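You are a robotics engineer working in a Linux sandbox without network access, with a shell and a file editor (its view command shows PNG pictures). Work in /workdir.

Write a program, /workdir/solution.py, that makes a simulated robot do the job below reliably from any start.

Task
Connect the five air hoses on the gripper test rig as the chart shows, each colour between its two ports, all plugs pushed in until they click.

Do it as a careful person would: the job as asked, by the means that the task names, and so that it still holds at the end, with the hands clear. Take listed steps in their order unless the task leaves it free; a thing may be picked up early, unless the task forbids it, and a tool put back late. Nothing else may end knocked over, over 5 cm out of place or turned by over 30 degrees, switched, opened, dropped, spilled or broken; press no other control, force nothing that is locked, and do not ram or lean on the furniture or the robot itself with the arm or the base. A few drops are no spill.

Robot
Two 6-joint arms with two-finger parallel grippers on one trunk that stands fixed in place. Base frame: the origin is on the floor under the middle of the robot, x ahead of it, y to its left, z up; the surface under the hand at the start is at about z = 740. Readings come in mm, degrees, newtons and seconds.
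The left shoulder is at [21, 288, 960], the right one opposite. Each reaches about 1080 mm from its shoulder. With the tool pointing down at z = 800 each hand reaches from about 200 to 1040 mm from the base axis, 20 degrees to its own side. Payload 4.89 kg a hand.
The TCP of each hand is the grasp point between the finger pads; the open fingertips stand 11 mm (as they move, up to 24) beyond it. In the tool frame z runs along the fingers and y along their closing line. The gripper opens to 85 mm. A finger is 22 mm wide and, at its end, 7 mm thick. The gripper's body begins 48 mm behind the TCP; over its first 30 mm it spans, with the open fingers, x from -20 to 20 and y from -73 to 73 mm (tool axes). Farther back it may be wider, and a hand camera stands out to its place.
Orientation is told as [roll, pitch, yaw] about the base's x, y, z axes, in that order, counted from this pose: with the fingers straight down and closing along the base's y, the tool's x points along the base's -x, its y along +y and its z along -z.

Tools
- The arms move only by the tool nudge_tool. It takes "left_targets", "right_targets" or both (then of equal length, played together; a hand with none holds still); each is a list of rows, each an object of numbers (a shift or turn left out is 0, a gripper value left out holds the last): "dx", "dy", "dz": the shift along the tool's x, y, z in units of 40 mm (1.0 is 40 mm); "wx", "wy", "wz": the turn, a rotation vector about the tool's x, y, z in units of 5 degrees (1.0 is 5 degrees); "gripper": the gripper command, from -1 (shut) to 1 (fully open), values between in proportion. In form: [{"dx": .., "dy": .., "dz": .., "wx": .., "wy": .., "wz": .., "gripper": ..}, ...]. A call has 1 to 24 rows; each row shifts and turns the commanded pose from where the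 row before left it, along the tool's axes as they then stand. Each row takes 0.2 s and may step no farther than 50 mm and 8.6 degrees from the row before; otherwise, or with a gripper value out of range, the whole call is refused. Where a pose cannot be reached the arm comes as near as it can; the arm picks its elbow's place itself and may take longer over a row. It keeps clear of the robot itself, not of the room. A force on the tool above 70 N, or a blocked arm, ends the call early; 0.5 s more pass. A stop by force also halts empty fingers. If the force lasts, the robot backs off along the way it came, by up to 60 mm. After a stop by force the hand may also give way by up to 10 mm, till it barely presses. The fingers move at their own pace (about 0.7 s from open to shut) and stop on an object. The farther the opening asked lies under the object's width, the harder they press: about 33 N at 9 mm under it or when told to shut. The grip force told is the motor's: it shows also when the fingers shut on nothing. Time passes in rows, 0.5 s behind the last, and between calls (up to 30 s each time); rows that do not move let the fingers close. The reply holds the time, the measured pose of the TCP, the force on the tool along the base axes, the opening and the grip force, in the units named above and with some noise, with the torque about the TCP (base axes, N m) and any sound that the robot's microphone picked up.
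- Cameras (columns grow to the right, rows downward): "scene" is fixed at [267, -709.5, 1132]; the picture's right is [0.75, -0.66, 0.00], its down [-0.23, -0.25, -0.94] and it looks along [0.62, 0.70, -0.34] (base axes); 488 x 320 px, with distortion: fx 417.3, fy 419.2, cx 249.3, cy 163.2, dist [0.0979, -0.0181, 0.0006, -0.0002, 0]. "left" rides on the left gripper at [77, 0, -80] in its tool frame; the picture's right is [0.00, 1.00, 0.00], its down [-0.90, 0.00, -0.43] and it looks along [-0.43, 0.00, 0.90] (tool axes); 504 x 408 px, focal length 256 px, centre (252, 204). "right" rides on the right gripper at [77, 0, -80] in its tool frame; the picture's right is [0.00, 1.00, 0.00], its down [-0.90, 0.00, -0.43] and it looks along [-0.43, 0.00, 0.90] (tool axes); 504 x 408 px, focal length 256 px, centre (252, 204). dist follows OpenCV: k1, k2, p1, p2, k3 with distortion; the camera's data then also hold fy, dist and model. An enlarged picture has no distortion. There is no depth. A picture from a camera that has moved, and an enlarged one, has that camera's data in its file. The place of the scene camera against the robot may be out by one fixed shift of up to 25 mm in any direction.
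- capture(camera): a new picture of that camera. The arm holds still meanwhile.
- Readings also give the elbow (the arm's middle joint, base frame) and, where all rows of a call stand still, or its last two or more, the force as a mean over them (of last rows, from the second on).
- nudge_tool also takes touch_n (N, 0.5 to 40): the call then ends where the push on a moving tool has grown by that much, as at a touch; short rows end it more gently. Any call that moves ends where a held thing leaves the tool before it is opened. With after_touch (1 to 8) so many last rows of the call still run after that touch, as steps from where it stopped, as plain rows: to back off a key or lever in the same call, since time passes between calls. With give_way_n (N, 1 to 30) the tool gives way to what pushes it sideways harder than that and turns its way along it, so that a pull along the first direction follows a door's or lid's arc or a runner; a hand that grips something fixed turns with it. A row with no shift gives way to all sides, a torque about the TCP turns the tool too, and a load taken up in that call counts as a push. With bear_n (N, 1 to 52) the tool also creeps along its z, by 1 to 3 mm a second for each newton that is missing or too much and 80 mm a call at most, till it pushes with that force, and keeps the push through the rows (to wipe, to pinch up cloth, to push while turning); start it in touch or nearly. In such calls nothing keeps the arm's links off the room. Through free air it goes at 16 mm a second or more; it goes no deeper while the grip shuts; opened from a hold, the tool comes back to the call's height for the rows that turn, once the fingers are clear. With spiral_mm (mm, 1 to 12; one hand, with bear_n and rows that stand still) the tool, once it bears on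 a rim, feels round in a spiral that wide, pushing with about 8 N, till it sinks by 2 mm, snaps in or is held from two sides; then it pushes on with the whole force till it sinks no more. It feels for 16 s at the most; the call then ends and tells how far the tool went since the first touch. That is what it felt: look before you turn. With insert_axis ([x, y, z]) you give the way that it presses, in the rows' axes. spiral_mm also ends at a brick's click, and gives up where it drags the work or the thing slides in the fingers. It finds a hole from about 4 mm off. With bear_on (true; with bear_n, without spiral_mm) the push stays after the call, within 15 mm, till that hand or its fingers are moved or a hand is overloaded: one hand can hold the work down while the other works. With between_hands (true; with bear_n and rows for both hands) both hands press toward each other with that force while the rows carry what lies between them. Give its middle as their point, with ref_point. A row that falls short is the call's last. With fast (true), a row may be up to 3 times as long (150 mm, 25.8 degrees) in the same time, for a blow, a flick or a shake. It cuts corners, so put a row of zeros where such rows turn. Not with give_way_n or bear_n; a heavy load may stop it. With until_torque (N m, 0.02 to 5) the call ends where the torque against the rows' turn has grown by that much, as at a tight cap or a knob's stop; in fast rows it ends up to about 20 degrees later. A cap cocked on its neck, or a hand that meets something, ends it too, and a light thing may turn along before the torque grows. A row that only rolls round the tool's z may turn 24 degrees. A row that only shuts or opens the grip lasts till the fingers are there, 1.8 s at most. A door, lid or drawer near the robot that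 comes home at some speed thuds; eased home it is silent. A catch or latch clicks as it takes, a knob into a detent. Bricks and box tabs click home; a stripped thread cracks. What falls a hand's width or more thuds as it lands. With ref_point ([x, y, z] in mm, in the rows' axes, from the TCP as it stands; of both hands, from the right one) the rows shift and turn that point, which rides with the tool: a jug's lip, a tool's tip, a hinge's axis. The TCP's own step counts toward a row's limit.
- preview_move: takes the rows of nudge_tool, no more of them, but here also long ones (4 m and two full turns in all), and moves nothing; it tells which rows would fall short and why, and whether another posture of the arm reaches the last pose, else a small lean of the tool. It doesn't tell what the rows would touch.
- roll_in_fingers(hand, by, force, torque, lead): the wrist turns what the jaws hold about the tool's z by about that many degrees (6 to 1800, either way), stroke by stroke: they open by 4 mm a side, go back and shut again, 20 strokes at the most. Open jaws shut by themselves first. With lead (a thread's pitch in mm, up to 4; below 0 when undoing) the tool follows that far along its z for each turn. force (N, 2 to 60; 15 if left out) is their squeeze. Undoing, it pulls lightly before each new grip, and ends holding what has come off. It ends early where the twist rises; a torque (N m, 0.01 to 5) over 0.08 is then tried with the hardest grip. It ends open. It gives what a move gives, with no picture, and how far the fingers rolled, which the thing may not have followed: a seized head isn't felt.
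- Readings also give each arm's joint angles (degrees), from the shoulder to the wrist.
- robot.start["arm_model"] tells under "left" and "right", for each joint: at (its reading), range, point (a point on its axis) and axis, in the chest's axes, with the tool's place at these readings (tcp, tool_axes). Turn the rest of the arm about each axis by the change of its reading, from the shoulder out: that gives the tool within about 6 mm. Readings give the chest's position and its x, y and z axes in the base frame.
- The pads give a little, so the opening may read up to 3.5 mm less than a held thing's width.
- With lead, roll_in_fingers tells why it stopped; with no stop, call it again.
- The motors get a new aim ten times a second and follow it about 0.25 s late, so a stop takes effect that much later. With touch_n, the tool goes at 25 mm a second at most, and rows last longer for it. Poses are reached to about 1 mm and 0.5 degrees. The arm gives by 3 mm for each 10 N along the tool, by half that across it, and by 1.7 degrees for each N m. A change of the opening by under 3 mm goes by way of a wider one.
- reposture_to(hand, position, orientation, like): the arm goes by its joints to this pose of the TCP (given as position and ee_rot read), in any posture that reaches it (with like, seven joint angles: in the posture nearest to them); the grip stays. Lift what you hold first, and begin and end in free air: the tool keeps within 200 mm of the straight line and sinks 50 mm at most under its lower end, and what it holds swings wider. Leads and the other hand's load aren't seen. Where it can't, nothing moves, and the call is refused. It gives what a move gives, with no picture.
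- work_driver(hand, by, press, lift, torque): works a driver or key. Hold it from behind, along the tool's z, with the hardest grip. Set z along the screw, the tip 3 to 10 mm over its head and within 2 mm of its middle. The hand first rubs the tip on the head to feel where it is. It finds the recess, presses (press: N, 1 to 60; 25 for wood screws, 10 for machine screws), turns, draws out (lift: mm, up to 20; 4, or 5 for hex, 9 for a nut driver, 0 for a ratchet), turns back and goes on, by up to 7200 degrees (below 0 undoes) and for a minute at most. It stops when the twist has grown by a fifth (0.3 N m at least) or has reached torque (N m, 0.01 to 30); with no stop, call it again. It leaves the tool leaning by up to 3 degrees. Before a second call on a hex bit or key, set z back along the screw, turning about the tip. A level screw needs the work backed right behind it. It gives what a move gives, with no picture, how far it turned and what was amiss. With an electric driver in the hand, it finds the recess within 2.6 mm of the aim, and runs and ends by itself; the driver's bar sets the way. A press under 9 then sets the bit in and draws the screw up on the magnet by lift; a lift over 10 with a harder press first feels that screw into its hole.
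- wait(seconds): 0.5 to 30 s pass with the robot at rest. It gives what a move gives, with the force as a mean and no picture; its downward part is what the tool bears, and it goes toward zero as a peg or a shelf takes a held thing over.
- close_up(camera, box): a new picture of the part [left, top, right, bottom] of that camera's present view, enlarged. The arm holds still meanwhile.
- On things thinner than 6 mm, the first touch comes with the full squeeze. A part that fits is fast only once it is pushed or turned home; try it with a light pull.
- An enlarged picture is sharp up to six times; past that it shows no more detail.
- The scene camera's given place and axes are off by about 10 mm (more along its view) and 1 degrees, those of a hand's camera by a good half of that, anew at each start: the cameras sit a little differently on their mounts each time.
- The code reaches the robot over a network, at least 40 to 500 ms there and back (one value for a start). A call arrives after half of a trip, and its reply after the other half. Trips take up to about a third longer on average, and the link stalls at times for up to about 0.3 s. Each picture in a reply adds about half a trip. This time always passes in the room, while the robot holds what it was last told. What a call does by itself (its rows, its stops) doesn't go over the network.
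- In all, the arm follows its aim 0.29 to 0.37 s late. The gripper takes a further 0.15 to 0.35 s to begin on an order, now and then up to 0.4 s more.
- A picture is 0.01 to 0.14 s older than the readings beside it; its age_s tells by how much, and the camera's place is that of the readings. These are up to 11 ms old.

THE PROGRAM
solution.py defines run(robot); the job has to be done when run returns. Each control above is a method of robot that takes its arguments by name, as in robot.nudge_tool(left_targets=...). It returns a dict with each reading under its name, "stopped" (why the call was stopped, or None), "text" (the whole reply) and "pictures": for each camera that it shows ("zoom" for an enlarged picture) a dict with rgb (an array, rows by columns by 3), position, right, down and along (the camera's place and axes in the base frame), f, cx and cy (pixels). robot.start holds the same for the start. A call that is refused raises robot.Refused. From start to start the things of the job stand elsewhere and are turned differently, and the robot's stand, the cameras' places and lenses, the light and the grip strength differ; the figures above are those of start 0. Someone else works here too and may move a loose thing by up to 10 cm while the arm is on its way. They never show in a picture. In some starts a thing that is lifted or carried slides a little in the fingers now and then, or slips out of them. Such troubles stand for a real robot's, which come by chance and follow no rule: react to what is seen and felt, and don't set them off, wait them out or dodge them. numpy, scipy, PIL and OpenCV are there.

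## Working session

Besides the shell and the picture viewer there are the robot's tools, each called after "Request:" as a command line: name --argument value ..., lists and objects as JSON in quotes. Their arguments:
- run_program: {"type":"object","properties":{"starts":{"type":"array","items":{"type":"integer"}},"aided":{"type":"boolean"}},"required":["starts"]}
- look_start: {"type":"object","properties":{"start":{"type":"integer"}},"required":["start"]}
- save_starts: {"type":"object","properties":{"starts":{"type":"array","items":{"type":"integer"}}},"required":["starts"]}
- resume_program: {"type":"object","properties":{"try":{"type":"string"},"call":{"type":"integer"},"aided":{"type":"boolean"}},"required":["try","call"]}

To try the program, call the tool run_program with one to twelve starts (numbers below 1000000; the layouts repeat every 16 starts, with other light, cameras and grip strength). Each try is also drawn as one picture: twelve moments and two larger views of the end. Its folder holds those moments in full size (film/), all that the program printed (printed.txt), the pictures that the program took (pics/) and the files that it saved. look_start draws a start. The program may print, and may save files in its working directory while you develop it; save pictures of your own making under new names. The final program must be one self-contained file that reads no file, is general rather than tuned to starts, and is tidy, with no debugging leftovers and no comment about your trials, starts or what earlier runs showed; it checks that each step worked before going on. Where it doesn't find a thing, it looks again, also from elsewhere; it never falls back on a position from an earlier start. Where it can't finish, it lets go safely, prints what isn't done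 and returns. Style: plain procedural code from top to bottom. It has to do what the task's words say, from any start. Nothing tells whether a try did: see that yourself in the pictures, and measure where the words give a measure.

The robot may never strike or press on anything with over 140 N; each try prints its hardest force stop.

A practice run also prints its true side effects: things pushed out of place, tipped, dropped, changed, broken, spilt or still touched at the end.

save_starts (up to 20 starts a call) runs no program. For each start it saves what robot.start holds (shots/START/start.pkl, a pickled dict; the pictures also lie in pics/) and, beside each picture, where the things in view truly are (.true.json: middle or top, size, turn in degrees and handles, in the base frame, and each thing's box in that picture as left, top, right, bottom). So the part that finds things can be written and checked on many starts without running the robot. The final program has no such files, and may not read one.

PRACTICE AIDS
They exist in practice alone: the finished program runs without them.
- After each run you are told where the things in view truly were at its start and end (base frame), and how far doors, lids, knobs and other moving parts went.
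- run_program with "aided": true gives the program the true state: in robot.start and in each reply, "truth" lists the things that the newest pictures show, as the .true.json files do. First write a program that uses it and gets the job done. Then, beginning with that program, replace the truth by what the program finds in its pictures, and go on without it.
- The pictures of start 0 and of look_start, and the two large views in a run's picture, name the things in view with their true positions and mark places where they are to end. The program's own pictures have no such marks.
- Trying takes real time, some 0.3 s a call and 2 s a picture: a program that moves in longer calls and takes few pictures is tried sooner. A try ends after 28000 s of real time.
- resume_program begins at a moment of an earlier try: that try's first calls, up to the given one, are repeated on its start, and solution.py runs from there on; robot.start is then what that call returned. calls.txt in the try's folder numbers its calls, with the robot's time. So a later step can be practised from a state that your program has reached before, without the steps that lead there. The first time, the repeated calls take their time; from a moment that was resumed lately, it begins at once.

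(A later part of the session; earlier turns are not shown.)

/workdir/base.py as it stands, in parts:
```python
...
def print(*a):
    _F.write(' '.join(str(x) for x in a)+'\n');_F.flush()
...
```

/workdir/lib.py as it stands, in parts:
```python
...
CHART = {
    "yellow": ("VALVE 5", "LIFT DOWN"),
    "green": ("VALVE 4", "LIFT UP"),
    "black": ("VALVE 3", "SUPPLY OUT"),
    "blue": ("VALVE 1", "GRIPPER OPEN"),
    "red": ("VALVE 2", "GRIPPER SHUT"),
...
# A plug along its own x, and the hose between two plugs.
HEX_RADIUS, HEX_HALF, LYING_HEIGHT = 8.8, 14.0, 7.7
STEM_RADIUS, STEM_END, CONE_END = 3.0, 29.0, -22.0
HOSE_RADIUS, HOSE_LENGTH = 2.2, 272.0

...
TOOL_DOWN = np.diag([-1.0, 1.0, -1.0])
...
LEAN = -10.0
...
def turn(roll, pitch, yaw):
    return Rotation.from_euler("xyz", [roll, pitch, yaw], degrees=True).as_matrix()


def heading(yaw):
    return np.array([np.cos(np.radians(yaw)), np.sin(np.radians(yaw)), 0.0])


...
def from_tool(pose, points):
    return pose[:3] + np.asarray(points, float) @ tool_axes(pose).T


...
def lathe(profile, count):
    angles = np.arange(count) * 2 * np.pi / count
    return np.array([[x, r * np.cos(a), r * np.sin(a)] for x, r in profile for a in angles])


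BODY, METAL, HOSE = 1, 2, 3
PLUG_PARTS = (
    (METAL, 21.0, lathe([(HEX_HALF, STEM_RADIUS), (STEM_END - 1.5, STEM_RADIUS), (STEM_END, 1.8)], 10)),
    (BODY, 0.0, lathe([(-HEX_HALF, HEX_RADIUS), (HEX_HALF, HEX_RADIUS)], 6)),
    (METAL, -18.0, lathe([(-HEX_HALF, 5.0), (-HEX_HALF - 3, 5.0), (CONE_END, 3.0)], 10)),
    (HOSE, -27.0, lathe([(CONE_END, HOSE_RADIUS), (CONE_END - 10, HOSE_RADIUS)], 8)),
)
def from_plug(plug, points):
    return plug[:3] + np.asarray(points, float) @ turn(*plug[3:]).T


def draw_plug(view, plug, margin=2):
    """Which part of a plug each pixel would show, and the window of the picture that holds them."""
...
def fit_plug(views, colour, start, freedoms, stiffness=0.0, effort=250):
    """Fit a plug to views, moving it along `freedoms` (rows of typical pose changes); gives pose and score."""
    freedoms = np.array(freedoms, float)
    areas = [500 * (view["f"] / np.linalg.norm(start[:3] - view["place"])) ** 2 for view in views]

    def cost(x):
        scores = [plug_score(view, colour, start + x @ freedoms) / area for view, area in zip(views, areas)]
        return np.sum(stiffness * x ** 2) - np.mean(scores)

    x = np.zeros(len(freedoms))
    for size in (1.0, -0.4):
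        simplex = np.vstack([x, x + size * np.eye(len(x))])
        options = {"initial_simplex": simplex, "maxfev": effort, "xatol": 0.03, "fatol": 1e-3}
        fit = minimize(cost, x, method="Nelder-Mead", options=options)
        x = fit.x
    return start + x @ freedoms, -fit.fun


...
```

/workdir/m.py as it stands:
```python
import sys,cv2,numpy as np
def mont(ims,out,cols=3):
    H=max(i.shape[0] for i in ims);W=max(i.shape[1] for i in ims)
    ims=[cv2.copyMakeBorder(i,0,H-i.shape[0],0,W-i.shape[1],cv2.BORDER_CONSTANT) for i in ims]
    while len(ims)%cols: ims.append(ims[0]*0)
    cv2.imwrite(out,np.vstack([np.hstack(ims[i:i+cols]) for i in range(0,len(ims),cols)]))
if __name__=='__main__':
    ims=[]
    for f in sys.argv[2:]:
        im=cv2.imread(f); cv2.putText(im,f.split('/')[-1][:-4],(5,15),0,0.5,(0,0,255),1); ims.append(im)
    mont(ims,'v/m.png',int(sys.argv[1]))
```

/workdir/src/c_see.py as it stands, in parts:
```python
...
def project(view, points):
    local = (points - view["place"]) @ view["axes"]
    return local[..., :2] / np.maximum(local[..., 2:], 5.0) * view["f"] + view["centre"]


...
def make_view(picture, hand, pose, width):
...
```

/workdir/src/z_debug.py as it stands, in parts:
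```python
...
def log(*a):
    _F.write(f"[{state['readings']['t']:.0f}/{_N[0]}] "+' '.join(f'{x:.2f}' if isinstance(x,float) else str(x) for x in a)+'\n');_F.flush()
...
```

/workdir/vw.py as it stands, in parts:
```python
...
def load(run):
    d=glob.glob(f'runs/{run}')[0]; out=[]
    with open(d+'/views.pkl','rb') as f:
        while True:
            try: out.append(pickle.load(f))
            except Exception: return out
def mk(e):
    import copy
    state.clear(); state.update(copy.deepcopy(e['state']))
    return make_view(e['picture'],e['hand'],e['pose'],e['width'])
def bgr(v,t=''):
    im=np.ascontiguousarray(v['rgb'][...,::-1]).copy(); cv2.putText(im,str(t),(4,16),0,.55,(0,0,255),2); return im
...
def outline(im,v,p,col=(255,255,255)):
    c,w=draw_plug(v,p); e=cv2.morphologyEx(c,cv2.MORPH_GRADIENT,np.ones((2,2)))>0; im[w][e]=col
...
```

View /workdir/v/m.png

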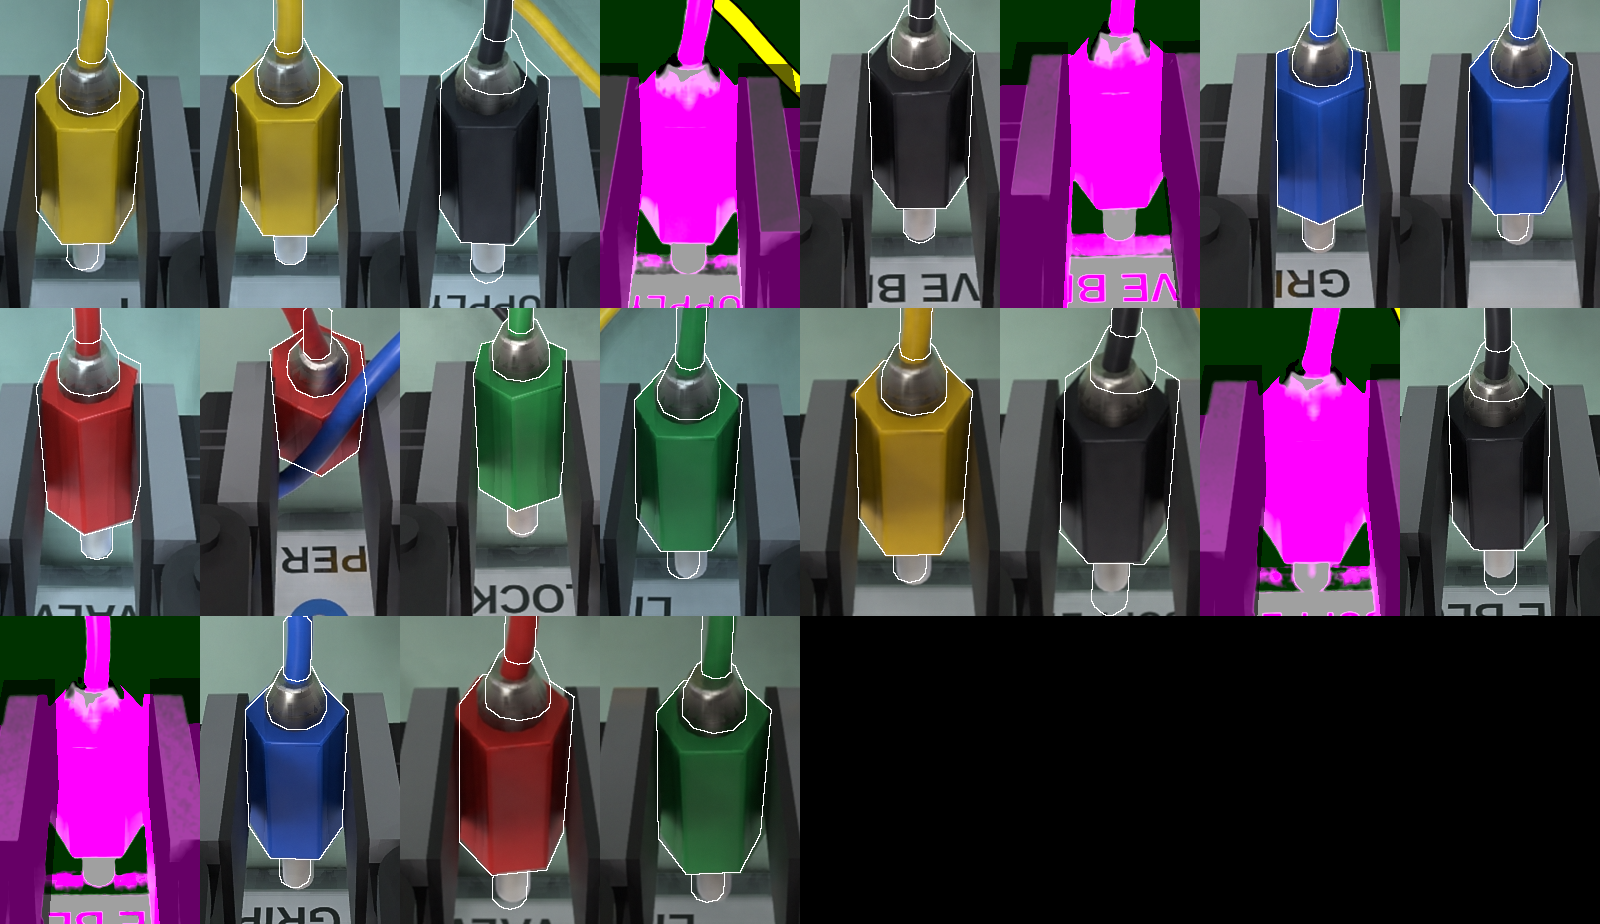

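```bash
cd /workdir; cat > t3.py <<'E'
from vw import *
L=pickle.load(open('runs/003_start0/log.pkl','rb'))
mk(load('008*')[14])
ims=[]
for i in (6,8):
    e=L[i]; p,R=e['pose']
    pose=np.r_[p,Rotation.from_matrix(R@TOOL_DOWN).as_euler('xyz',degrees=True)]
    v=make_view(e['pic'],'right',pose,85)
    plug=np.array([710.6,-204.1,747.6,0,0,-83.7])
    X,Y=np.meshgrid(np.arange(-35,35,.05),np.arange(-15,15,.05))
    uv=project(v,from_plug(plug,np.dstack([X,Y,0*X]))).astype(np.float32)
    im=cv2.remap(v['rgb'][...,::-1],uv[...,0],uv[...,1],cv2.INTER_CUBIC)
    for x in range(-35,35):
        cv2.line(im,((x+35)*20,290),((x+35)*20,310 if x%5 else 330),(0,0,255))
        if x%5==0: cv2.putText(im,str(x),((x+35)*20,345),0,.5,(0,0,255))
    for xx in (-17,0,20):
      for y in range(-15,15): cv2.line(im,((xx+35)*20-5,(y+15)*20),((xx+35)*20+(5 if y%5 else 20),(y+15)*20),(255,0,0))
    ims.append(im[60:540])
mont(ims,'v/m.png',1)
E
python3 t3.py
```

```text
(no output)
```

View /workdir/v/m.png

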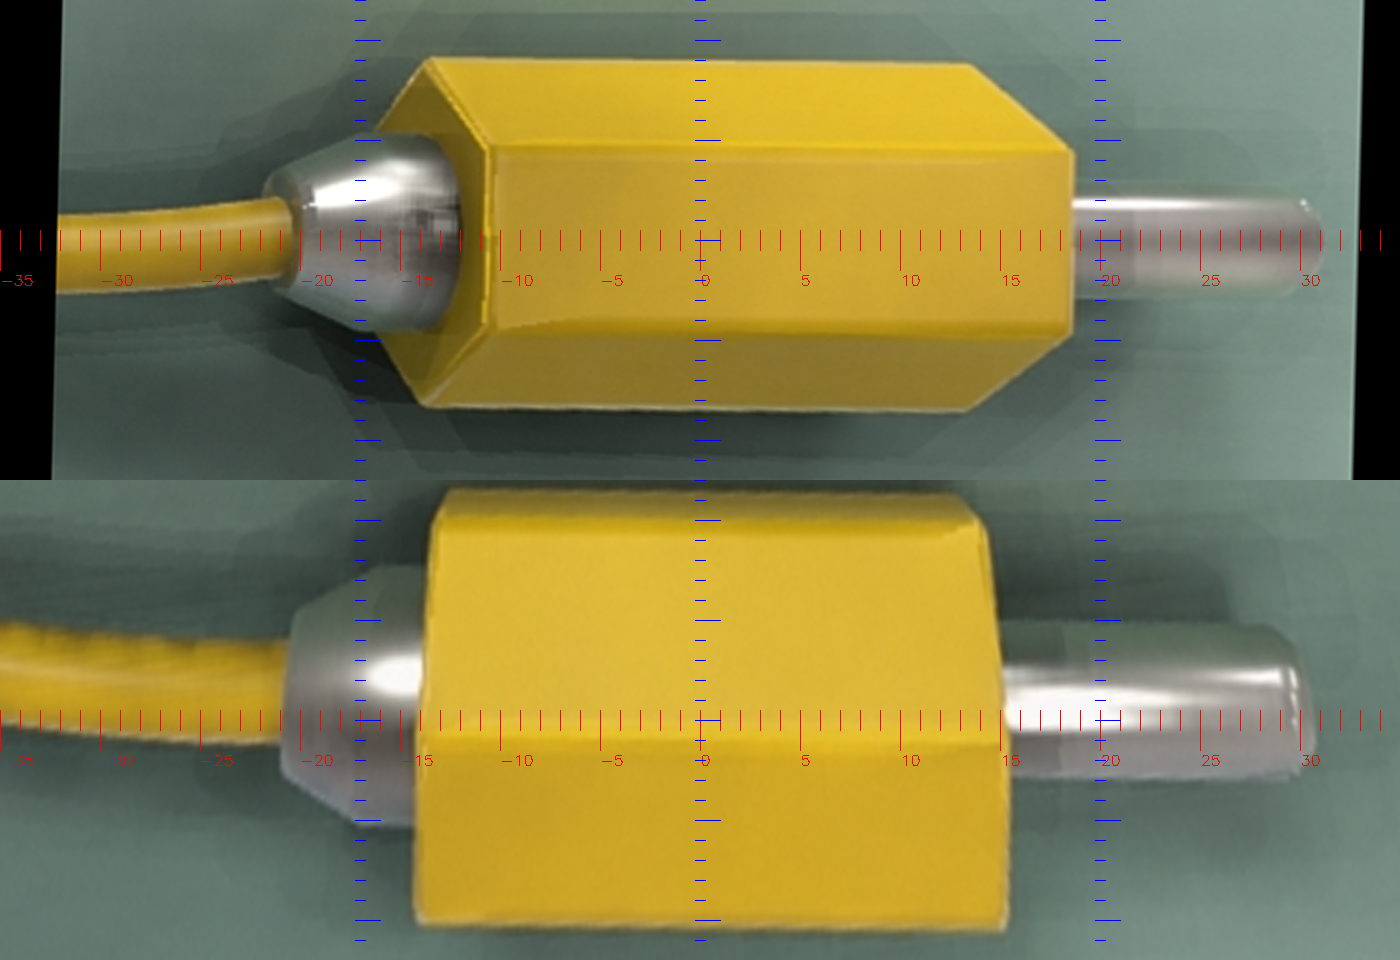

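```bash
cd /workdir; python3 - <<'E'
p='src/a_head.py';s=open(p).read()
s=s.replace('8.8, 14.0, 7.7','8.7, 14.0, 7.6').replace('3.0, 29.0, -22.0','2.75, 30.0, -21.0').replace('2.2, 272.0','2.0, 272.0')
open(p,'w').write(s)
p='src/d_plug.py';s=open(p).read()
s=s.replace('(STEM_END - 1.5, STEM_RADIUS), (STEM_END, 1.8)','(STEM_END - 1, STEM_RADIUS), (STEM_END, 2.0)').replace('(-HEX_HALF - 3, 5.0)','(-HEX_HALF - 2.5, 5.0)')
s=s.replace('lathe([(-HEX_HALF, HEX_RADIUS), (HEX_HALF, HEX_RADIUS)], 6)','lathe([(0.3 - HEX_HALF, HEX_RADIUS), (HEX_HALF - 0.3, HEX_RADIUS)], 6)')
open(p,'w').write(s)
E
cat src/[a-d]_*.py > lib.py
cat > t2.py <<'E'
from vw import *
import time
def outline_score(view,plug,blur):
    if ('slopes',blur) not in view:
        logs=np.log(cv2.GaussianBlur(view['rgb'].astype(np.float32),(0,0),blur)+10)
        gx=cv2.Sobel(logs,-1,1,0)/8*blur*2.5; gy=cv2.Sobel(logs,-1,0,1)/8*blur*2.5
        view['slopes',blur]=np.dstack([(gx*gx).mean(2),(gx*gy).mean(2),(gy*gy).mean(2)])
    axes=turn(*plug[3:])
    pts=[];nrm=[];w=[]
    hulls=[cv2.convexHull(np.float32(project(view,plug[:3]+p@axes.T)))[:,0] for _,_,p in PLUG_PARTS]
    rear=np.float32(project(view,plug[:3]+PLUG_PARTS[1][2][:6]@axes.T))
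    canvas,win=draw_plug(view,plug,6)
    tot=0
    for k,(h,lab) in enumerate(((hulls[0],METAL),(hulls[1],BODY),(hulls[2],METAL),(cv2.convexHull(rear)[:,0],BODY))):
        e=np.roll(h,-1,0)-h; l=np.linalg.norm(e,axis=1); n=np.c_[e[:,1],-e[:,0]]/l[:,None]
        m=6 if lab==BODY else 2
        P=(h[:,None]+e[:,None]*((np.arange(m)+.5)/m)[None,:,None]).reshape(-1,2); N=np.repeat(n,m,0); W=np.repeat(l/m,m)
        q=np.int32(np.round(P-2*N))-[win[1].start,win[0].start]
        ok=canvas[q[:,1].clip(0,canvas.shape[0]-1),q[:,0].clip(0,canvas.shape[1]-1)]==lab
        P=np.float32(P)[None]
        T=cv2.remap(view['slopes',blur],P,None,cv2.INTER_LINEAR)[0]
        g=np.sqrt(np.maximum(0,T[:,0]*N[:,0]**2+2*T[:,1]*N[:,0]*N[:,1]+T[:,2]*N[:,1]**2))
        W=W*np.where(np.repeat(l,m)>view['f']/120*13,0.0,1)
        tot+=(g/(g+0.3)*W*ok).sum()
        w.append((W*ok).sum())
    return tot/sum(w)
def held(v,c,pose,mode):
    ahead=heading(pose[5])
    crossing = np.max([v[name] for name in CHART if name not in (c,'black')], axis=0)
    solid=(1-v['mat'])*(1-crossing)
    own=v[c]*(c!='black')
    v[c,'gain']={BODY:(0.7*v[c]+0.3*solid-v['mat'])*v['clear'],METAL:(0.5*v['metal']+0.3*solid-v['mat']*.6-0.8*own)*v['clear'],HOSE:.5*(2*v[c]-1)*v['clear']}
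    if c=='black': v[c,'gain'][BODY]=(2*v[c]-1+crossing)*v['clear']
    start=np.r_[from_tool(pose,[0,0,19.5])+2.5*ahead,0,pose[4]-LEAN,pose[5]]
    ray=start[:3]-v['place'];ray/=np.linalg.norm(ray); left=heading(pose[5]+90)
    fr=np.array([[*2*ray,0,0,0],[*1.5*np.cross(ray,left),0,0,0],[*.7*left,0,0,0],[0,0,0,15,0,0],[0,0,0,0,5,0],[0,0,0,0,0,1.5]])
    fits=[fit_plug([v],c,start+[0,0,0,r,0,0],fr,np.array([.02,0,.001,0,.001,.01])) for r in (-20,0,20)]
    p,s=max(fits,key=lambda f:f[1])
    if mode:
        for blur in (3,1.5):
            f=minimize(lambda x:-outline_score(v,p+x@fr,blur),np.zeros(6),method='Nelder-Mead',options=dict(initial_simplex=np.vstack([np.zeros(6),np.diag([1,.2,.3,.3,.4,.4])*blur/3]),maxfev=400,xatol=.02,fatol=1e-4))
            p=p+f.x@fr;s=-f.fun
    return p,s
ims=[]
for run in ('009*7','009*13'):
  L=load(run)
  for i,e in enumerate(L):
    if e['tag']!='insert' or e['width']<10 or L[i-1]['tag']=='insert': continue
    v=mk(e); t=min([t for t in e['truth'] if 'plug' in t['name']],key=lambda t:np.linalg.norm(t['centre']-e['pose'][:3]))
    c=t['name'].split()[0]; t0=time.time()
    print(i,c,t['tilt'],end=' ')
    for m in (0,1):
        p,s=held(v,c,e['pose'],m)
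        print(from_plug(p,[4.5,0,0])-t['centre'],p[4:],round(s,2),end=' | ')
    print(round(time.time()-t0,1))
    im=bgr(v,i); outline(im,v,p); ims.append(im[100:,150:350])
mont(ims,'v/m.png',8)
E
python3 t2.py
```

```text
17 yellow 90 [-0.2  0.1 -0.4] [-4.7 -0.9] 0.88 | [ 0.7 -0.  -1.2] [-1.2 -0.2] 0.53 | 0.4
24 yellow 90 [-0.   0.2 -0.9] [-4.2 -0.2] 0.92 | [-0.3  0.2 -0.8] [-0.4  0.3] 0.53 | 0.4
31 black 91 [-0.8  1.2 -0.9] [-9.  -1.1] 0.92 | [ 0.1  1.1 -1.7] [-6.3 -2.4] 0.39 | 0.4
38 black 91 [ 0.5  0.4 -1.1] [-8.1 -0.4] 0.93 | [ 1.7  0.  -1.8] [-2.6 -0.1] 0.51 | 0.4
45 blue 93 [-1.1  0.7  0.8] [-5.2  0. ] 0.82 | [ 0.6  0.6 -0.9] [-4.   0.6] 0.53 | 0.5
52 blue 90 [-0.7  0.5 -0.1] [-2.6 -0.8] 0.87 | [ 0.3  0.5 -0.9] [-0.9 -0.3] 0.53 | 0.5
59 red 90 [-3.3 -0.1  1.9] [-2.7  0.7] 0.81 | [ 0.8  0.  -1.3] [-0.4  1.3] 0.54 | 0.4
66 red 69 [-1.9 -0.3  1.4] [19.6  0.1] 0.35 | [ 0.7  0.3 -1.2] [20.8 -0.2] 0.53 | 0.4
73 green 91 [-3.7  0.2  2. ] [-0.8  0.2] 0.8 | [ 0.3  0.6 -1.3] [-1.2  1.1] 0.5 | 0.4
80 green 90 [ 0.4  0.3 -1.4] [-3.4 -0.2] 0.87 | [-0.4  0.3 -0.8] [0.7 0.1] 0.5 | 0.5
24 yellow 90 [ 0.8 -0.7 -0.5] [-4.2 -0.5] 0.9 | [ 0.8 -0.8 -0.5] [-0.3  0.2] 0.54 | 0.5
31 black 90 [-1.6  0.2 -0.2] [-11.9  -1.9] 0.89 | [ 0.2  0.2 -1.5] [-10.5  -3.6] 0.35 | 0.5
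38 black 90 [-1.2 -0.9 -0.4] [-12.2   0.1] 0.91 | [ 1.5 -0.7 -2.6] [-9.2 -1.3] 0.39 | 0.5
45 blue 92 [ 0.8 -1.4 -0.4] [-4.5  0.1] 0.91 | [ 1.9 -1.5 -1.6] [-3.5  0.3] 0.54 | 0.4
54 red 91 [ 0.   0.3 -0.4] [-8.5 -0.7] 0.89 | [ 1.5 -0.1 -1.8] [-2.4  0.3] 0.52 | 0.5
70 green 90 [-0.9  0.1 -0.4] [-3.1 -0.4] 0.84 | [ 0.7 -0.1 -1.4] [-0.3  0.4] 0.49 | 0.4
```

```bash
cd /workdir; ls; ls src runs; cat src/a_head.py src/b_move.py
```

```text
ba.py
ba2.py
base.py
cs.py
lib.py
m.py
mont.py
pics
runs
shots
solution.py
src
start0
t1.py
t2.py
t3.py
tr.py
v
vw.py
runs:
002_start1
003_start0
004_start0
004_start16
004_start32
005_start0
006_start0
007_start0
008_start0
009_start13
009_start7

src:
a_head.py
b_move.py
c_see.py
d_plug.py
x_exp.py
z_debug.py
"""Connect the five air hoses of the gripper test rig as its chart shows.

Lengths are in mm, angles in degrees, forces in newtons. A tool pose is
[x, y, z, roll, pitch, yaw]. A plug pose has the same form: the middle of its
hexagon, with its own x along the stem. The rig's frame has its origin in valve
port 3, x into the ports, y to the left and z up.
"""
import cv2
import numpy as np
from scipy.optimize import least_squares, minimize
from scipy.spatial.transform import Rotation

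# The chart, and where the ports lie along the rig's face.
CHART = {
    "yellow": ("VALVE 5", "LIFT DOWN"),
    "green": ("VALVE 4", "LIFT UP"),
    "black": ("VALVE 3", "SUPPLY OUT"),
    "blue": ("VALVE 1", "GRIPPER OPEN"),
    "red": ("VALVE 2", "GRIPPER SHUT"),
}
PORTS = {
    "GRIPPER OPEN": 154.0, "GRIPPER SHUT": 116.0,
    "VALVE 1": 68.0, "VALVE 2": 34.0, "VALVE 3": 0.0, "VALVE 4": -34.0, "VALVE 5": -68.0,
    "SUPPLY OUT": -120.0, "LIFT UP": -171.0, "LIFT DOWN": -209.0,
}
PORT_Y = np.array(list(PORTS.values()))
PORT_HEIGHT = 44.5
RING_RADIUS = 9.0
RIG_BOXES = (((0, 75), (-235, 180), (-45, 75)), ((-4, 95), (-255, 200), (-45, -36)))
BENCH_Z = 740.0

# A plug along its own x, and the hose between two plugs.
HEX_RADIUS, HEX_HALF, LYING_HEIGHT = 8.7, 14.0, 7.6
STEM_RADIUS, STEM_END, CONE_END = 2.75, 30.0, -21.0
HOSE_RADIUS, HOSE_LENGTH = 2.0, 272.0

# Colours as log(red / green), log(blue / green), counted from the mat's own.
TINTS = {"yellow": (0.34, -1.14), "green": (-0.72, -0.50), "blue": (-0.37, 0.72), "red": (1.25, 0.01)}
GREY = np.array([0.13, 0.10])

# The robot.
SIDE = {"left": 1, "right": -1}
TOOL_DOWN = np.diag([-1.0, 1.0, -1.0])
WRIST_BACK, WRIST_ASIDE, WRIST_LINK, ARM_LENGTH, WRIST_TURN = 242.0, 134.0, 100.0, 817.0, 167.0
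LEAN = -10.0
WIDE, READY, SHUT = 85.0, 30.0, 5.5

state = {}


# ---------------------------------------------------------------- geometry

def wrap(angle):
    return (angle + 180.0) % 360.0 - 180.0


def ramp(value, zero, one):
    return np.clip((value - zero) / (one - zero), 0.0, 1.0)


def turn(roll, pitch, yaw):
    return Rotation.from_euler("xyz", [roll, pitch, yaw], degrees=True).as_matrix()


def heading(yaw):
    return np.array([np.cos(np.radians(yaw)), np.sin(np.radians(yaw)), 0.0])


def tool_axes(pose):
    return turn(*pose[3:]) @ TOOL_DOWN


def from_tool(pose, points):
    return pose[:3] + np.asarray(points, float) @ tool_axes(pose).T


def shifted(pose, shift):
    return np.r_[pose[:3] + shift, pose[3:]]


def corners(xs, ys, zs):
    return np.array([[x, y, z] for x in xs for y in ys for z in zs], float)


def from_rig(hand, points):
    rig = state["rig"][hand]
    return rig[:3] + np.asarray(points, float) @ turn(0, 0, rig[3]).T


def to_rig(hand, points):
    rig = state["rig"][hand]
    return (np.asarray(points, float) - rig[:3]) @ turn(0, 0, rig[3])


def rig_pose(hand, point, roll=0.0, pitch=0.0, yaw=0.0):
    return np.r_[from_rig(hand, point), roll, pitch, yaw + state["rig"][hand][3]]


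def bench_z(hand):
    return state["rig"][hand][2] - PORT_HEIGHT


def finger_length(opening):
    """How far the fingertips stand beyond the TCP."""
    return 24.0 - 13.0 * ((opening - 12.0) / 73.0) ** 2


def arm_layout(hand, pose):
    """The bearing of the arm's plane and the reach that is to spare at a pose."""
    along = tool_axes(pose)[:, 2]
    wrist = pose[:3] - WRIST_BACK * along - state["shoulder"][hand]
    aside = np.arcsin(min(1.0, WRIST_ASIDE / np.hypot(wrist[0], wrist[1])))
    bearing = np.degrees(np.arctan2(wrist[1], wrist[0]) + SIDE[hand] * aside)
    link = np.cross(along, heading(bearing + 90))
    joint = wrist - WRIST_LINK * link / np.linalg.norm(link)
    return bearing, ARM_LENGTH - np.hypot(joint @ heading(bearing), joint[2])


def spare_reach(hand, pose):
    return arm_layout(hand, pose)[1]


def unwound(hand, pose, limit=WRIST_TURN):
    """The pose with its yaw told, and kept, within the wrist's travel."""
    bearing = arm_layout(hand, pose)[0]
    return np.r_[pose[:5], bearing + np.clip(wrap(pose[5] - bearing), -limit, limit)]


def within_reach(hand, pose):
    """The pose, drawn level toward the shoulder until the arm reaches it."""
    inward = (state["shoulder"][hand] - pose[:3]) * [1, 1, 0]
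    for _ in range(80):
        if spare_reach(hand, pose) > 15:
            break
        pose = shifted(pose, 5 * inward / np.linalg.norm(inward))
    return pose


# ---------------------------------------------------------------- moving

def tool_pose(hand):
    return np.r_[state["readings"][hand + "_position"], state["readings"][hand + "_ee_rot"]]


def opening(hand):
    return state["readings"][hand + "_opening"]


def force(hand):
    return np.array(state["readings"][hand + "_wrist_force"])


def play(robot, hand, rows, **options):
    """Run rows of any number; gives the last reply."""
    for first in range(0, len(rows), 24):
        reply = robot.nudge_tool(**{hand + "_targets": rows[first:first + 24]}, **options)
        state["readings"] = reply
        if reply["stopped"]:
            break
    return reply


def row_between(start, end):
    axes = tool_axes(start)
    shift = axes.T @ (end[:3] - start[:3]) / 40.0
    twist = Rotation.from_matrix(axes.T @ tool_axes(end)).as_rotvec(degrees=True) / 5.0
    return dict(zip(("dx", "dy", "dz", "wx", "wy", "wz"), np.round(np.r_[shift, twist], 6).tolist()))


def move(robot, hand, goal, grip=None, step=45.0, eased=False, **options):
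    """Go straight to a pose, by at most `step` a row; tells whether nothing stopped the arm."""
    start = unwound(hand, tool_pose(hand), 180.0)
    way = unwound(hand, goal) - start
    length = max(np.linalg.norm(way[:3]) / step, np.abs(way[3:]).sum() / 8.0, 1.0)
    shares = np.linspace(0, 1, 1 + int(np.ceil(length * (1.5 if eased else 1.0))))
    if eased:
        shares = shares ** 2 * (3 - 2 * shares)
    rows = [row_between(start + a * way, start + b * way) for a, b in zip(shares, shares[1:])]
    if grip is not None:
        rows[0]["gripper"] = grip / 42.5 - 1
    return not play(robot, hand, rows, **options)["stopped"]


def slide(robot, hand, shift, step=45.0, **options):
    """Shift the tool without turning it; gives the reply."""
    count = max(1, int(np.ceil(np.linalg.norm(shift) / step)))
    pose = tool_pose(hand)
    return play(robot, hand, [row_between(pose, shifted(pose, np.divide(shift, count)))] * count, **options)


def settle(robot, hand, position, tolerance):
    """Take out what a long move has left of the way to a position."""
    for _ in range(4):
        miss = position - tool_pose(hand)[:3]
        if np.abs(miss).max() < tolerance:
            break
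        slide(robot, hand, miss - np.clip(0.4 * miss, -0.5, 0.5))


def set_grip(robot, hand, width):
    play(robot, hand, [{"gripper": width / 42.5 - 1}, {"dx": 0.0}, {"dx": 0.0}])


def park(robot, hand):
    goal = np.r_[state["shoulder"][hand] + [440, 80 * SIDE[hand] - 60, 110], 0, 0, 0]
    if np.linalg.norm(goal[:3] - tool_pose(hand)[:3]) > 20:
        move(robot, hand, goal)


def other(hand):
    return "left" if hand == "right" else "right"
```

```bash
cd /workdir; cat src/c_see.py src/d_plug.py
```

```text
# ---------------------------------------------------------------- pictures

def place_camera(view, mount):
    """Set a view's camera pose from the told one and the error of the camera's mount."""
    view["place"] = view["told place"] + view["told axes"] @ mount[:3]
    view["axes"] = view["told axes"] @ Rotation.from_rotvec(mount[3:], degrees=True).as_matrix()


def project(view, points):
    local = (points - view["place"]) @ view["axes"]
    return local[..., :2] / np.maximum(local[..., 2:], 5.0) * view["f"] + view["centre"]


def cast(view, pixels, point, normal=(0.0, 0.0, 1.0)):
    """Where the rays through pixels meet a plane."""
    flat = (np.asarray(pixels, float) - view["centre"]) / view["f"]
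    rays = flat @ view["axes"][:, :2].T + view["axes"][:, 2]
    return view["place"] + rays * ((point - view["place"]) @ normal / (rays @ normal))[..., None]


def sample(view, layer, points):
    """A layer's values at points of the room; NaN where they are out of sight."""
    u, v = np.moveaxis(np.round(project(view, points)).astype(int), -1, 0)
    rows, columns = layer.shape
    inside = (u >= 0) & (u < columns) & (v >= 0) & (v < rows)
    u, v = u.clip(0, columns - 1), v.clip(0, rows - 1)
    return np.where(inside & (view["clear"][v, u] > 0), layer[v, u], np.nan)


def fill_hull(canvas, pixels, value):
    hull = cv2.convexHull(np.round(pixels * 16).astype(np.int32))
    cv2.fillConvexPoly(canvas, hull, value, cv2.LINE_8, 4)


def mask_fingers(view, pose, width):
    """Mark the part of the picture that the hand's own fingers leave clear."""
    view["clear"] = np.ones(view["rgb"].shape[:2], np.float32)
    half, tip = width / 2, finger_length(width)
    pad = corners((-11.5, 11.5), (half - 0.5, half + 8), (tip - 38, tip + 0.5))
    back = np.r_[corners((-9, 9), (half + 7, half + 16), (tip - 4,)),
                 corners((-20, 20), (half, half + 30), (tip - 36, -50))]
    for part in (pad, back, pad * [1, -1, 1], back * [1, -1, 1]):
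        fill_hull(view["clear"], project(view, from_tool(pose, part)), 0)


def sort_colours(view, hand):
    """Add layers that tell how much each pixel is of a hose's colour, of metal or of the mat."""
    logs = np.log(cv2.GaussianBlur(view["rgb"].astype(np.float32), (0, 0), 0.8) + 10)
    tint = logs[..., [0, 2]] - logs[..., 1:2]
    if hand not in state["mat"]:
        ahead = corners(range(620, 900, 10), range(-350, 200, 10), (BENCH_Z,))
        state["mat"][hand] = np.array([np.nanmedian(sample(view, tint[..., i], ahead)) for i in (0, 1)])
    distance = np.linalg.norm(tint - state["mat"][hand], axis=2) + 1 - view["clear"]
    on_mat = distance <= max(0.05, np.percentile(distance, 5))
    tint = tint - np.median(tint[on_mat], axis=0)
    light = logs[..., 1] - np.median(logs[..., 1][on_mat])
    for colour, full in TINTS.items():
        share = tint @ np.float32(full) / np.dot(full, full)
        off_hue = wrap(np.degrees(np.arctan2(tint[..., 1], tint[..., 0]) - np.arctan2(full[1], full[0])))
        view[colour] = np.float32(ramp(share, 0.25, 0.55) * ramp(np.abs(off_hue), 25, 16))
    smooth = cv2.GaussianBlur(tint, (0, 0), 1.0)
    greyness = smooth @ GREY / (GREY @ GREY)
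    plain = ramp(np.linalg.norm(smooth - GREY, axis=2), 0.35, 0.2)
    view["black"] = np.float32(ramp(-light, 0.1, 0.35) * plain * ramp(greyness + 1.5 * ramp(-light, 0.55, 1.1), 0.5, 0.9))
    view["metal"] = np.float32(ramp(greyness, 0.25, 0.6) * plain * ramp(-light, 0.9, 0.5))
    view["mat"] = np.float32(np.linalg.norm(smooth, axis=2) < 0.075) * (light > -0.8)
    view["ring"] = tint[..., 1] - tint[..., 0]


def make_view(picture, hand, pose, width):
    view = {
        "rgb": np.asarray(picture["rgb"]),
        "f": picture["f"],
        "centre": np.array([picture["cx"], picture["cy"]]) - 0.5,
        "told place": np.array(picture["position"], float),
        "told axes": np.column_stack([picture["right"], picture["down"], picture["along"]]),
    }
    place_camera(view, state["mount"][hand])
    mask_fingers(view, pose, width)
    sort_colours(view, hand)
    return view


def look(robot, hand, box=None):
    """Take a picture with a hand's camera, or an enlarged part of one."""
    if box is None:
        picture = robot.capture(camera=hand)["pictures"][hand]
    else:
        picture = robot.close_up(camera=hand, box=list(box))["pictures"]["zoom"]
    return make_view(picture, hand, tool_pose(hand), opening(hand))


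# ---------------------------------------------------------------- finding the rig

def find_rings(view):
    """Outlines, of 16 pixels each, of the blue ellipses that have a hole."""
    blue = cv2.resize(view["ring"], None, fx=4, fy=4, interpolation=cv2.INTER_CUBIC)
    outlines = cv2.findContours(np.uint8(blue > 0.5), cv2.RETR_EXTERNAL, cv2.CHAIN_APPROX_NONE)[0]
    rings = []
    for outline in outlines:
        if not 50 < len(outline) < 900:
            continue
        middle, size, angle = cv2.fitEllipse(outline)
        points = outline[:, 0].astype(float)
        radii = np.linalg.norm((points - middle) @ turn(0, 0, angle)[:2, :2] * 2 / size, axis=1)
        if not (radii.std() < 0.045 and abs(radii.mean() - 1) < 0.05):
            continue
        middle = points.mean(axis=0)
        band = np.int32(middle + 0.7 * (points - middle))
        if blue[int(middle[1]), int(middle[0])] < np.median(blue[band[:, 1], band[:, 0]]) + 0.25:
            rings.append((points[np.arange(16) * len(points) // 16] + 0.5) / 4 - 0.5)
    return rings


def match_port_row(view, rings):
    """A first rig pose [x, y, z, yaw] from rings that lie as the ports do, or None."""
    if len(rings) < 7:
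        return None
    level = BENCH_Z + PORT_HEIGHT
    spots = cast(view, [ring.mean(axis=0) for ring in rings], np.array([0, 0, level]))[:, :2]
    best, best_score = None, 0.0
    for a, b in zip(*np.triu_indices(len(PORT_Y), 4)):
        for first in spots:
            for second in spots:
                left = (first - second) / (PORT_Y[a] - PORT_Y[b])
                if left[1] < 0.6 or abs(np.linalg.norm(left) - 1) > 0.12:
                    continue
                row = first + np.outer(PORT_Y - PORT_Y[a], left)
                misses = np.linalg.norm(row[:, None] - spots, axis=2).min(axis=1)
                score = ramp(misses, 7, 0).sum()
                if (misses < 5).sum() >= 7 and score > best_score:
                    yaw = np.degrees(np.arctan2(-left[0], left[1]))
                    best, best_score = np.r_[first - PORT_Y[a] * left, level, yaw], score
    return best


def fit_rig(hand, views):
    """Fit the rig's pose and the camera's mount to the rings in views; gives rings used and their miss."""
    rig = state["rig"][hand]
    matches = []
    for view in views:
        place_camera(view, state["mount"][hand])
        for ring in view["rings"]:
            spot = to_rig(hand, cast(view, ring.mean(axis=0), rig[:3], heading(rig[3])))
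            port_y = PORT_Y[np.argmin(np.abs(PORT_Y - spot[1]))]
            if np.hypot(spot[1] - port_y, spot[2]) < 15:
                matches.append((view, ring, port_y))

    def misses(x):
        for view in views:
            place_camera(view, x[4:10])
        normal, left = heading(x[3]), heading(x[3] + 90)
        radii = [np.linalg.norm(cast(view, ring, x[:3], normal) - x[:3] - port_y * left, axis=1) - x[10]
                 for view, ring, port_y in matches]
        expected = np.r_[x[4:7] / 4.0, x[7:10] / 0.6, (x[2] - BENCH_Z - PORT_HEIGHT) / 15.0]
        return np.concatenate(radii + [0.5 * expected])

    fit = least_squares(misses, np.r_[rig, state["mount"][hand], RING_RADIUS], loss="soft_l1", f_scale=0.5)
    state["rig"][hand], state["mount"][hand] = fit.x[:4], fit.x[4:10]
    return len(matches), np.median(np.abs(fit.fun))


def find_rig(robot, hand):
    """Find the row of ports, then view it from several sides to measure it and the camera's mount."""
    park(robot, other(hand))
    for x, y, z in ((660, -90, 940), (690, -190, 940), (690, 10, 940), (590, -90, 930), (740, -90, 950)):
        move(robot, hand, within_reach(hand, np.array([x, y, z, 0, -28, 0.0])), grip=WIDE)
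        view = look(robot, hand)
        view["rings"] = find_rings(view)
        state["rig"][hand] = match_port_row(view, view["rings"])
        if state["rig"][hand] is not None:
            break
    else:
        return False
    views = [view]
    fit_rig(hand, views)
    middle = from_rig(hand, [0, 90 * SIDE[hand] - 25, 0])
    sides = ((0, -25, 0, 230), (0, -30, 35, 240), (25, -35, 0, 230), (-25, -35, 0, 230), (0, -30, -35, 240),
             (0, -15, 0, 260), (15, -20, 20, 280), (-15, -20, -20, 280))
    for roll, pitch, yaw, distance in sides:
        pose = rig_pose(hand, [0, 0, 0], roll, pitch, yaw)
        sight = np.array([77, 0, -80]) + distance * np.array([-0.40, 0, 0.92])
        pose[:3] = middle - tool_axes(pose) @ sight
        move(robot, hand, within_reach(hand, pose))
        state["readings"] = robot.wait(seconds=0.5)
        views.append(look(robot, hand))
        views[-1]["rings"] = find_rings(views[-1])
        count, miss = fit_rig(hand, views)
        if len(views) > 5 and count >= 30 and miss < 0.5:
            break
    move(robot, hand, survey_pose(hand))
    return count >= 20 and miss < 0.8


def survey_pose(hand, shift=(0, 0, 0)):
    return within_reach(hand, rig_pose(hand, np.add([-125, 190 * SIDE[hand] - 30, 275], shift)))


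def begin(robot):
    start = robot.start
    chest = np.array(start["chest position"], float)
    state.update(
        readings=start,
        shoulder={hand: chest + start["arm_model"][hand]["point"][0] for hand in SIDE},
        mount={hand: np.zeros(6) for hand in SIDE},
        rig={}, mat={}, seated={},
    )


# ---------------------------------------------------------------- finding plugs

def lathe(profile, count):
    angles = np.arange(count) * 2 * np.pi / count
    return np.array([[x, r * np.cos(a), r * np.sin(a)] for x, r in profile for a in angles])


BODY, METAL, HOSE = 1, 2, 3
PLUG_PARTS = (
    (METAL, 21.0, lathe([(HEX_HALF, STEM_RADIUS), (STEM_END - 1, STEM_RADIUS), (STEM_END, 2.0)], 10)),
    (BODY, 0.0, lathe([(0.3 - HEX_HALF, HEX_RADIUS), (HEX_HALF - 0.3, HEX_RADIUS)], 6)),
    (METAL, -18.0, lathe([(-HEX_HALF, 5.0), (-HEX_HALF - 2.5, 5.0), (CONE_END, 3.0)], 10)),
    (HOSE, -27.0, lathe([(CONE_END, HOSE_RADIUS), (CONE_END - 10, HOSE_RADIUS)], 8)),
)


def from_plug(plug, points):
    return plug[:3] + np.asarray(points, float) @ turn(*plug[3:]).T


def draw_plug(view, plug, margin=2):
    """Which part of a plug each pixel would show, and the window of the picture that holds them."""
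    axes = turn(*plug[3:])
    camera_x = (view["place"] - plug[:3]) @ axes[:, 0]
    parts = sorted(PLUG_PARTS, key=lambda part: -abs(part[1] - camera_x))
    outlines = [project(view, plug[:3] + points @ axes.T) for _, _, points in parts]
    pixels, size = np.vstack(outlines), np.array(view["clear"].shape[::-1])
    low = np.clip(pixels.min(axis=0) - margin, 0, size - 1).astype(int)
    high = np.clip(pixels.max(axis=0) + margin + 1, low + 1, size).astype(int)
    canvas = np.zeros((high - low)[::-1], np.uint8)
    for part, outline in zip(parts, outlines):
        fill_hull(canvas, outline - low, part[0])
    return canvas, np.s_[low[1]:high[1], low[0]:high[0]]


def plug_score(view, colour, plug):
    """How well a plug at this pose explains a picture, as a count of pixels."""
    if (colour, "gain") not in view:
        crossing = np.max([view[name] for name in CHART if name != colour], axis=0)
        coloured = (2 * view[colour] - 1 + 0.8 * crossing) * view["clear"]
        bare = (2 * view["metal"] - 1 + 0.8 * crossing) * view["clear"]
        view[colour, "gain"] = {BODY: coloured, METAL: 0.7 * bare, HOSE: 0.7 * coloured}
    canvas, window = draw_plug(view, plug)
    return sum(gain[window][canvas == part].sum() for part, gain in view[colour, "gain"].items())


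def plug_likeness(view, colour, plug):
    """Near 1 where the hexagon is filled with the colour and its surroundings are not."""
    width = max(2, int(5 * view["f"] / np.linalg.norm(plug[:3] - view["place"])))
    canvas, window = draw_plug(view, plug, width)
    clear, seen = view["clear"][window] > 0, view[colour][window]
    body = (canvas == BODY) & clear
    around = (cv2.dilate(canvas, np.ones((2 * width + 1,) * 2, np.uint8)) > 0) & (canvas == 0) & clear
    if body.sum() < 6 * width ** 2 or not around.any():
        return 0.0
    return seen[body].mean() - seen[around].mean()


def fit_plug(views, colour, start, freedoms, stiffness=0.0, effort=250):
    """Fit a plug to views, moving it along `freedoms` (rows of typical pose changes); gives pose and score."""
    freedoms = np.array(freedoms, float)
    areas = [500 * (view["f"] / np.linalg.norm(start[:3] - view["place"])) ** 2 for view in views]

    def cost(x):
        scores = [plug_score(view, colour, start + x @ freedoms) / area for view, area in zip(views, areas)]
        return np.sum(stiffness * x ** 2) - np.mean(scores)

    x = np.zeros(len(freedoms))
    for size in (1.0, -0.4):
        simplex = np.vstack([x, x + size * np.eye(len(x))])
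        options = {"initial_simplex": simplex, "maxfev": effort, "xatol": 0.03, "fatol": 1e-3}
        fit = minimize(cost, x, method="Nelder-Mead", options=options)
        x = fit.x
    return start + x @ freedoms, -fit.fun


def lying_plugs(view, hand, colour):
    """Poses of the plugs of one colour that a view shows lying on the bench."""
    level = np.array([0, 0, bench_z(hand) + LYING_HEIGHT])
    mask = np.uint8(view[colour] * view["clear"] > 0.5)
    fixed = [corners(*box) for box in RIG_BOXES]
    fixed += [corners((-30, 0), (PORTS[port] - 10, PORTS[port] + 10), (-10, 10)) for port in state["seated"]]
    for box in fixed:
        fill_hull(mask, project(view, from_rig(hand, box)), 0)
    thickness = cv2.distanceTransform(cv2.morphologyEx(mask, cv2.MORPH_CLOSE, np.ones((3, 3))), cv2.DIST_L2, 5)
    v, u = np.nonzero((thickness >= cv2.dilate(thickness, np.ones((7, 7)))) & (thickness > 2))
    spots = cast(view, np.c_[u, v], level)
    radii = thickness[v, u] * ((spots - view["place"]) @ view["axes"][:, 2]) / view["f"]
    plugs, tried = [], []
    for index in np.argsort(-radii):
        spot = spots[index]
        if not 4.5 < radii[index] < 13 or any(np.linalg.norm(spot - done) < 16 for done in tried):
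            continue
        tried.append(spot)
        if np.nansum(sample(view, view["mat"], spot + [40 * heading(a) for a in range(0, 360, 10)])) < 12:
            continue
        starts = [np.r_[spot, 0, 0, yaw] for yaw in range(-180, 180, 15)]
        start = max(starts, key=lambda pose: plug_score(view, colour, pose))
        freedoms = np.diag([4, 4, 0, 0, 0, 12])[[0, 1, 5]]
        fits = [fit_plug([view], colour, start + [0, 0, 0, 0, 0, flip], freedoms, effort=70) for flip in (0, 180)]
        plug, score = max(fits, key=lambda fit: fit[1])
        if score > 0.4 and plug_likeness(view, colour, plug) > 0.55:
            if all(np.linalg.norm(plug[:3] - found[:3]) > 12 for found in plugs):
                plugs.append(plug)
                tried.append(plug[:3])
    return plugs
```

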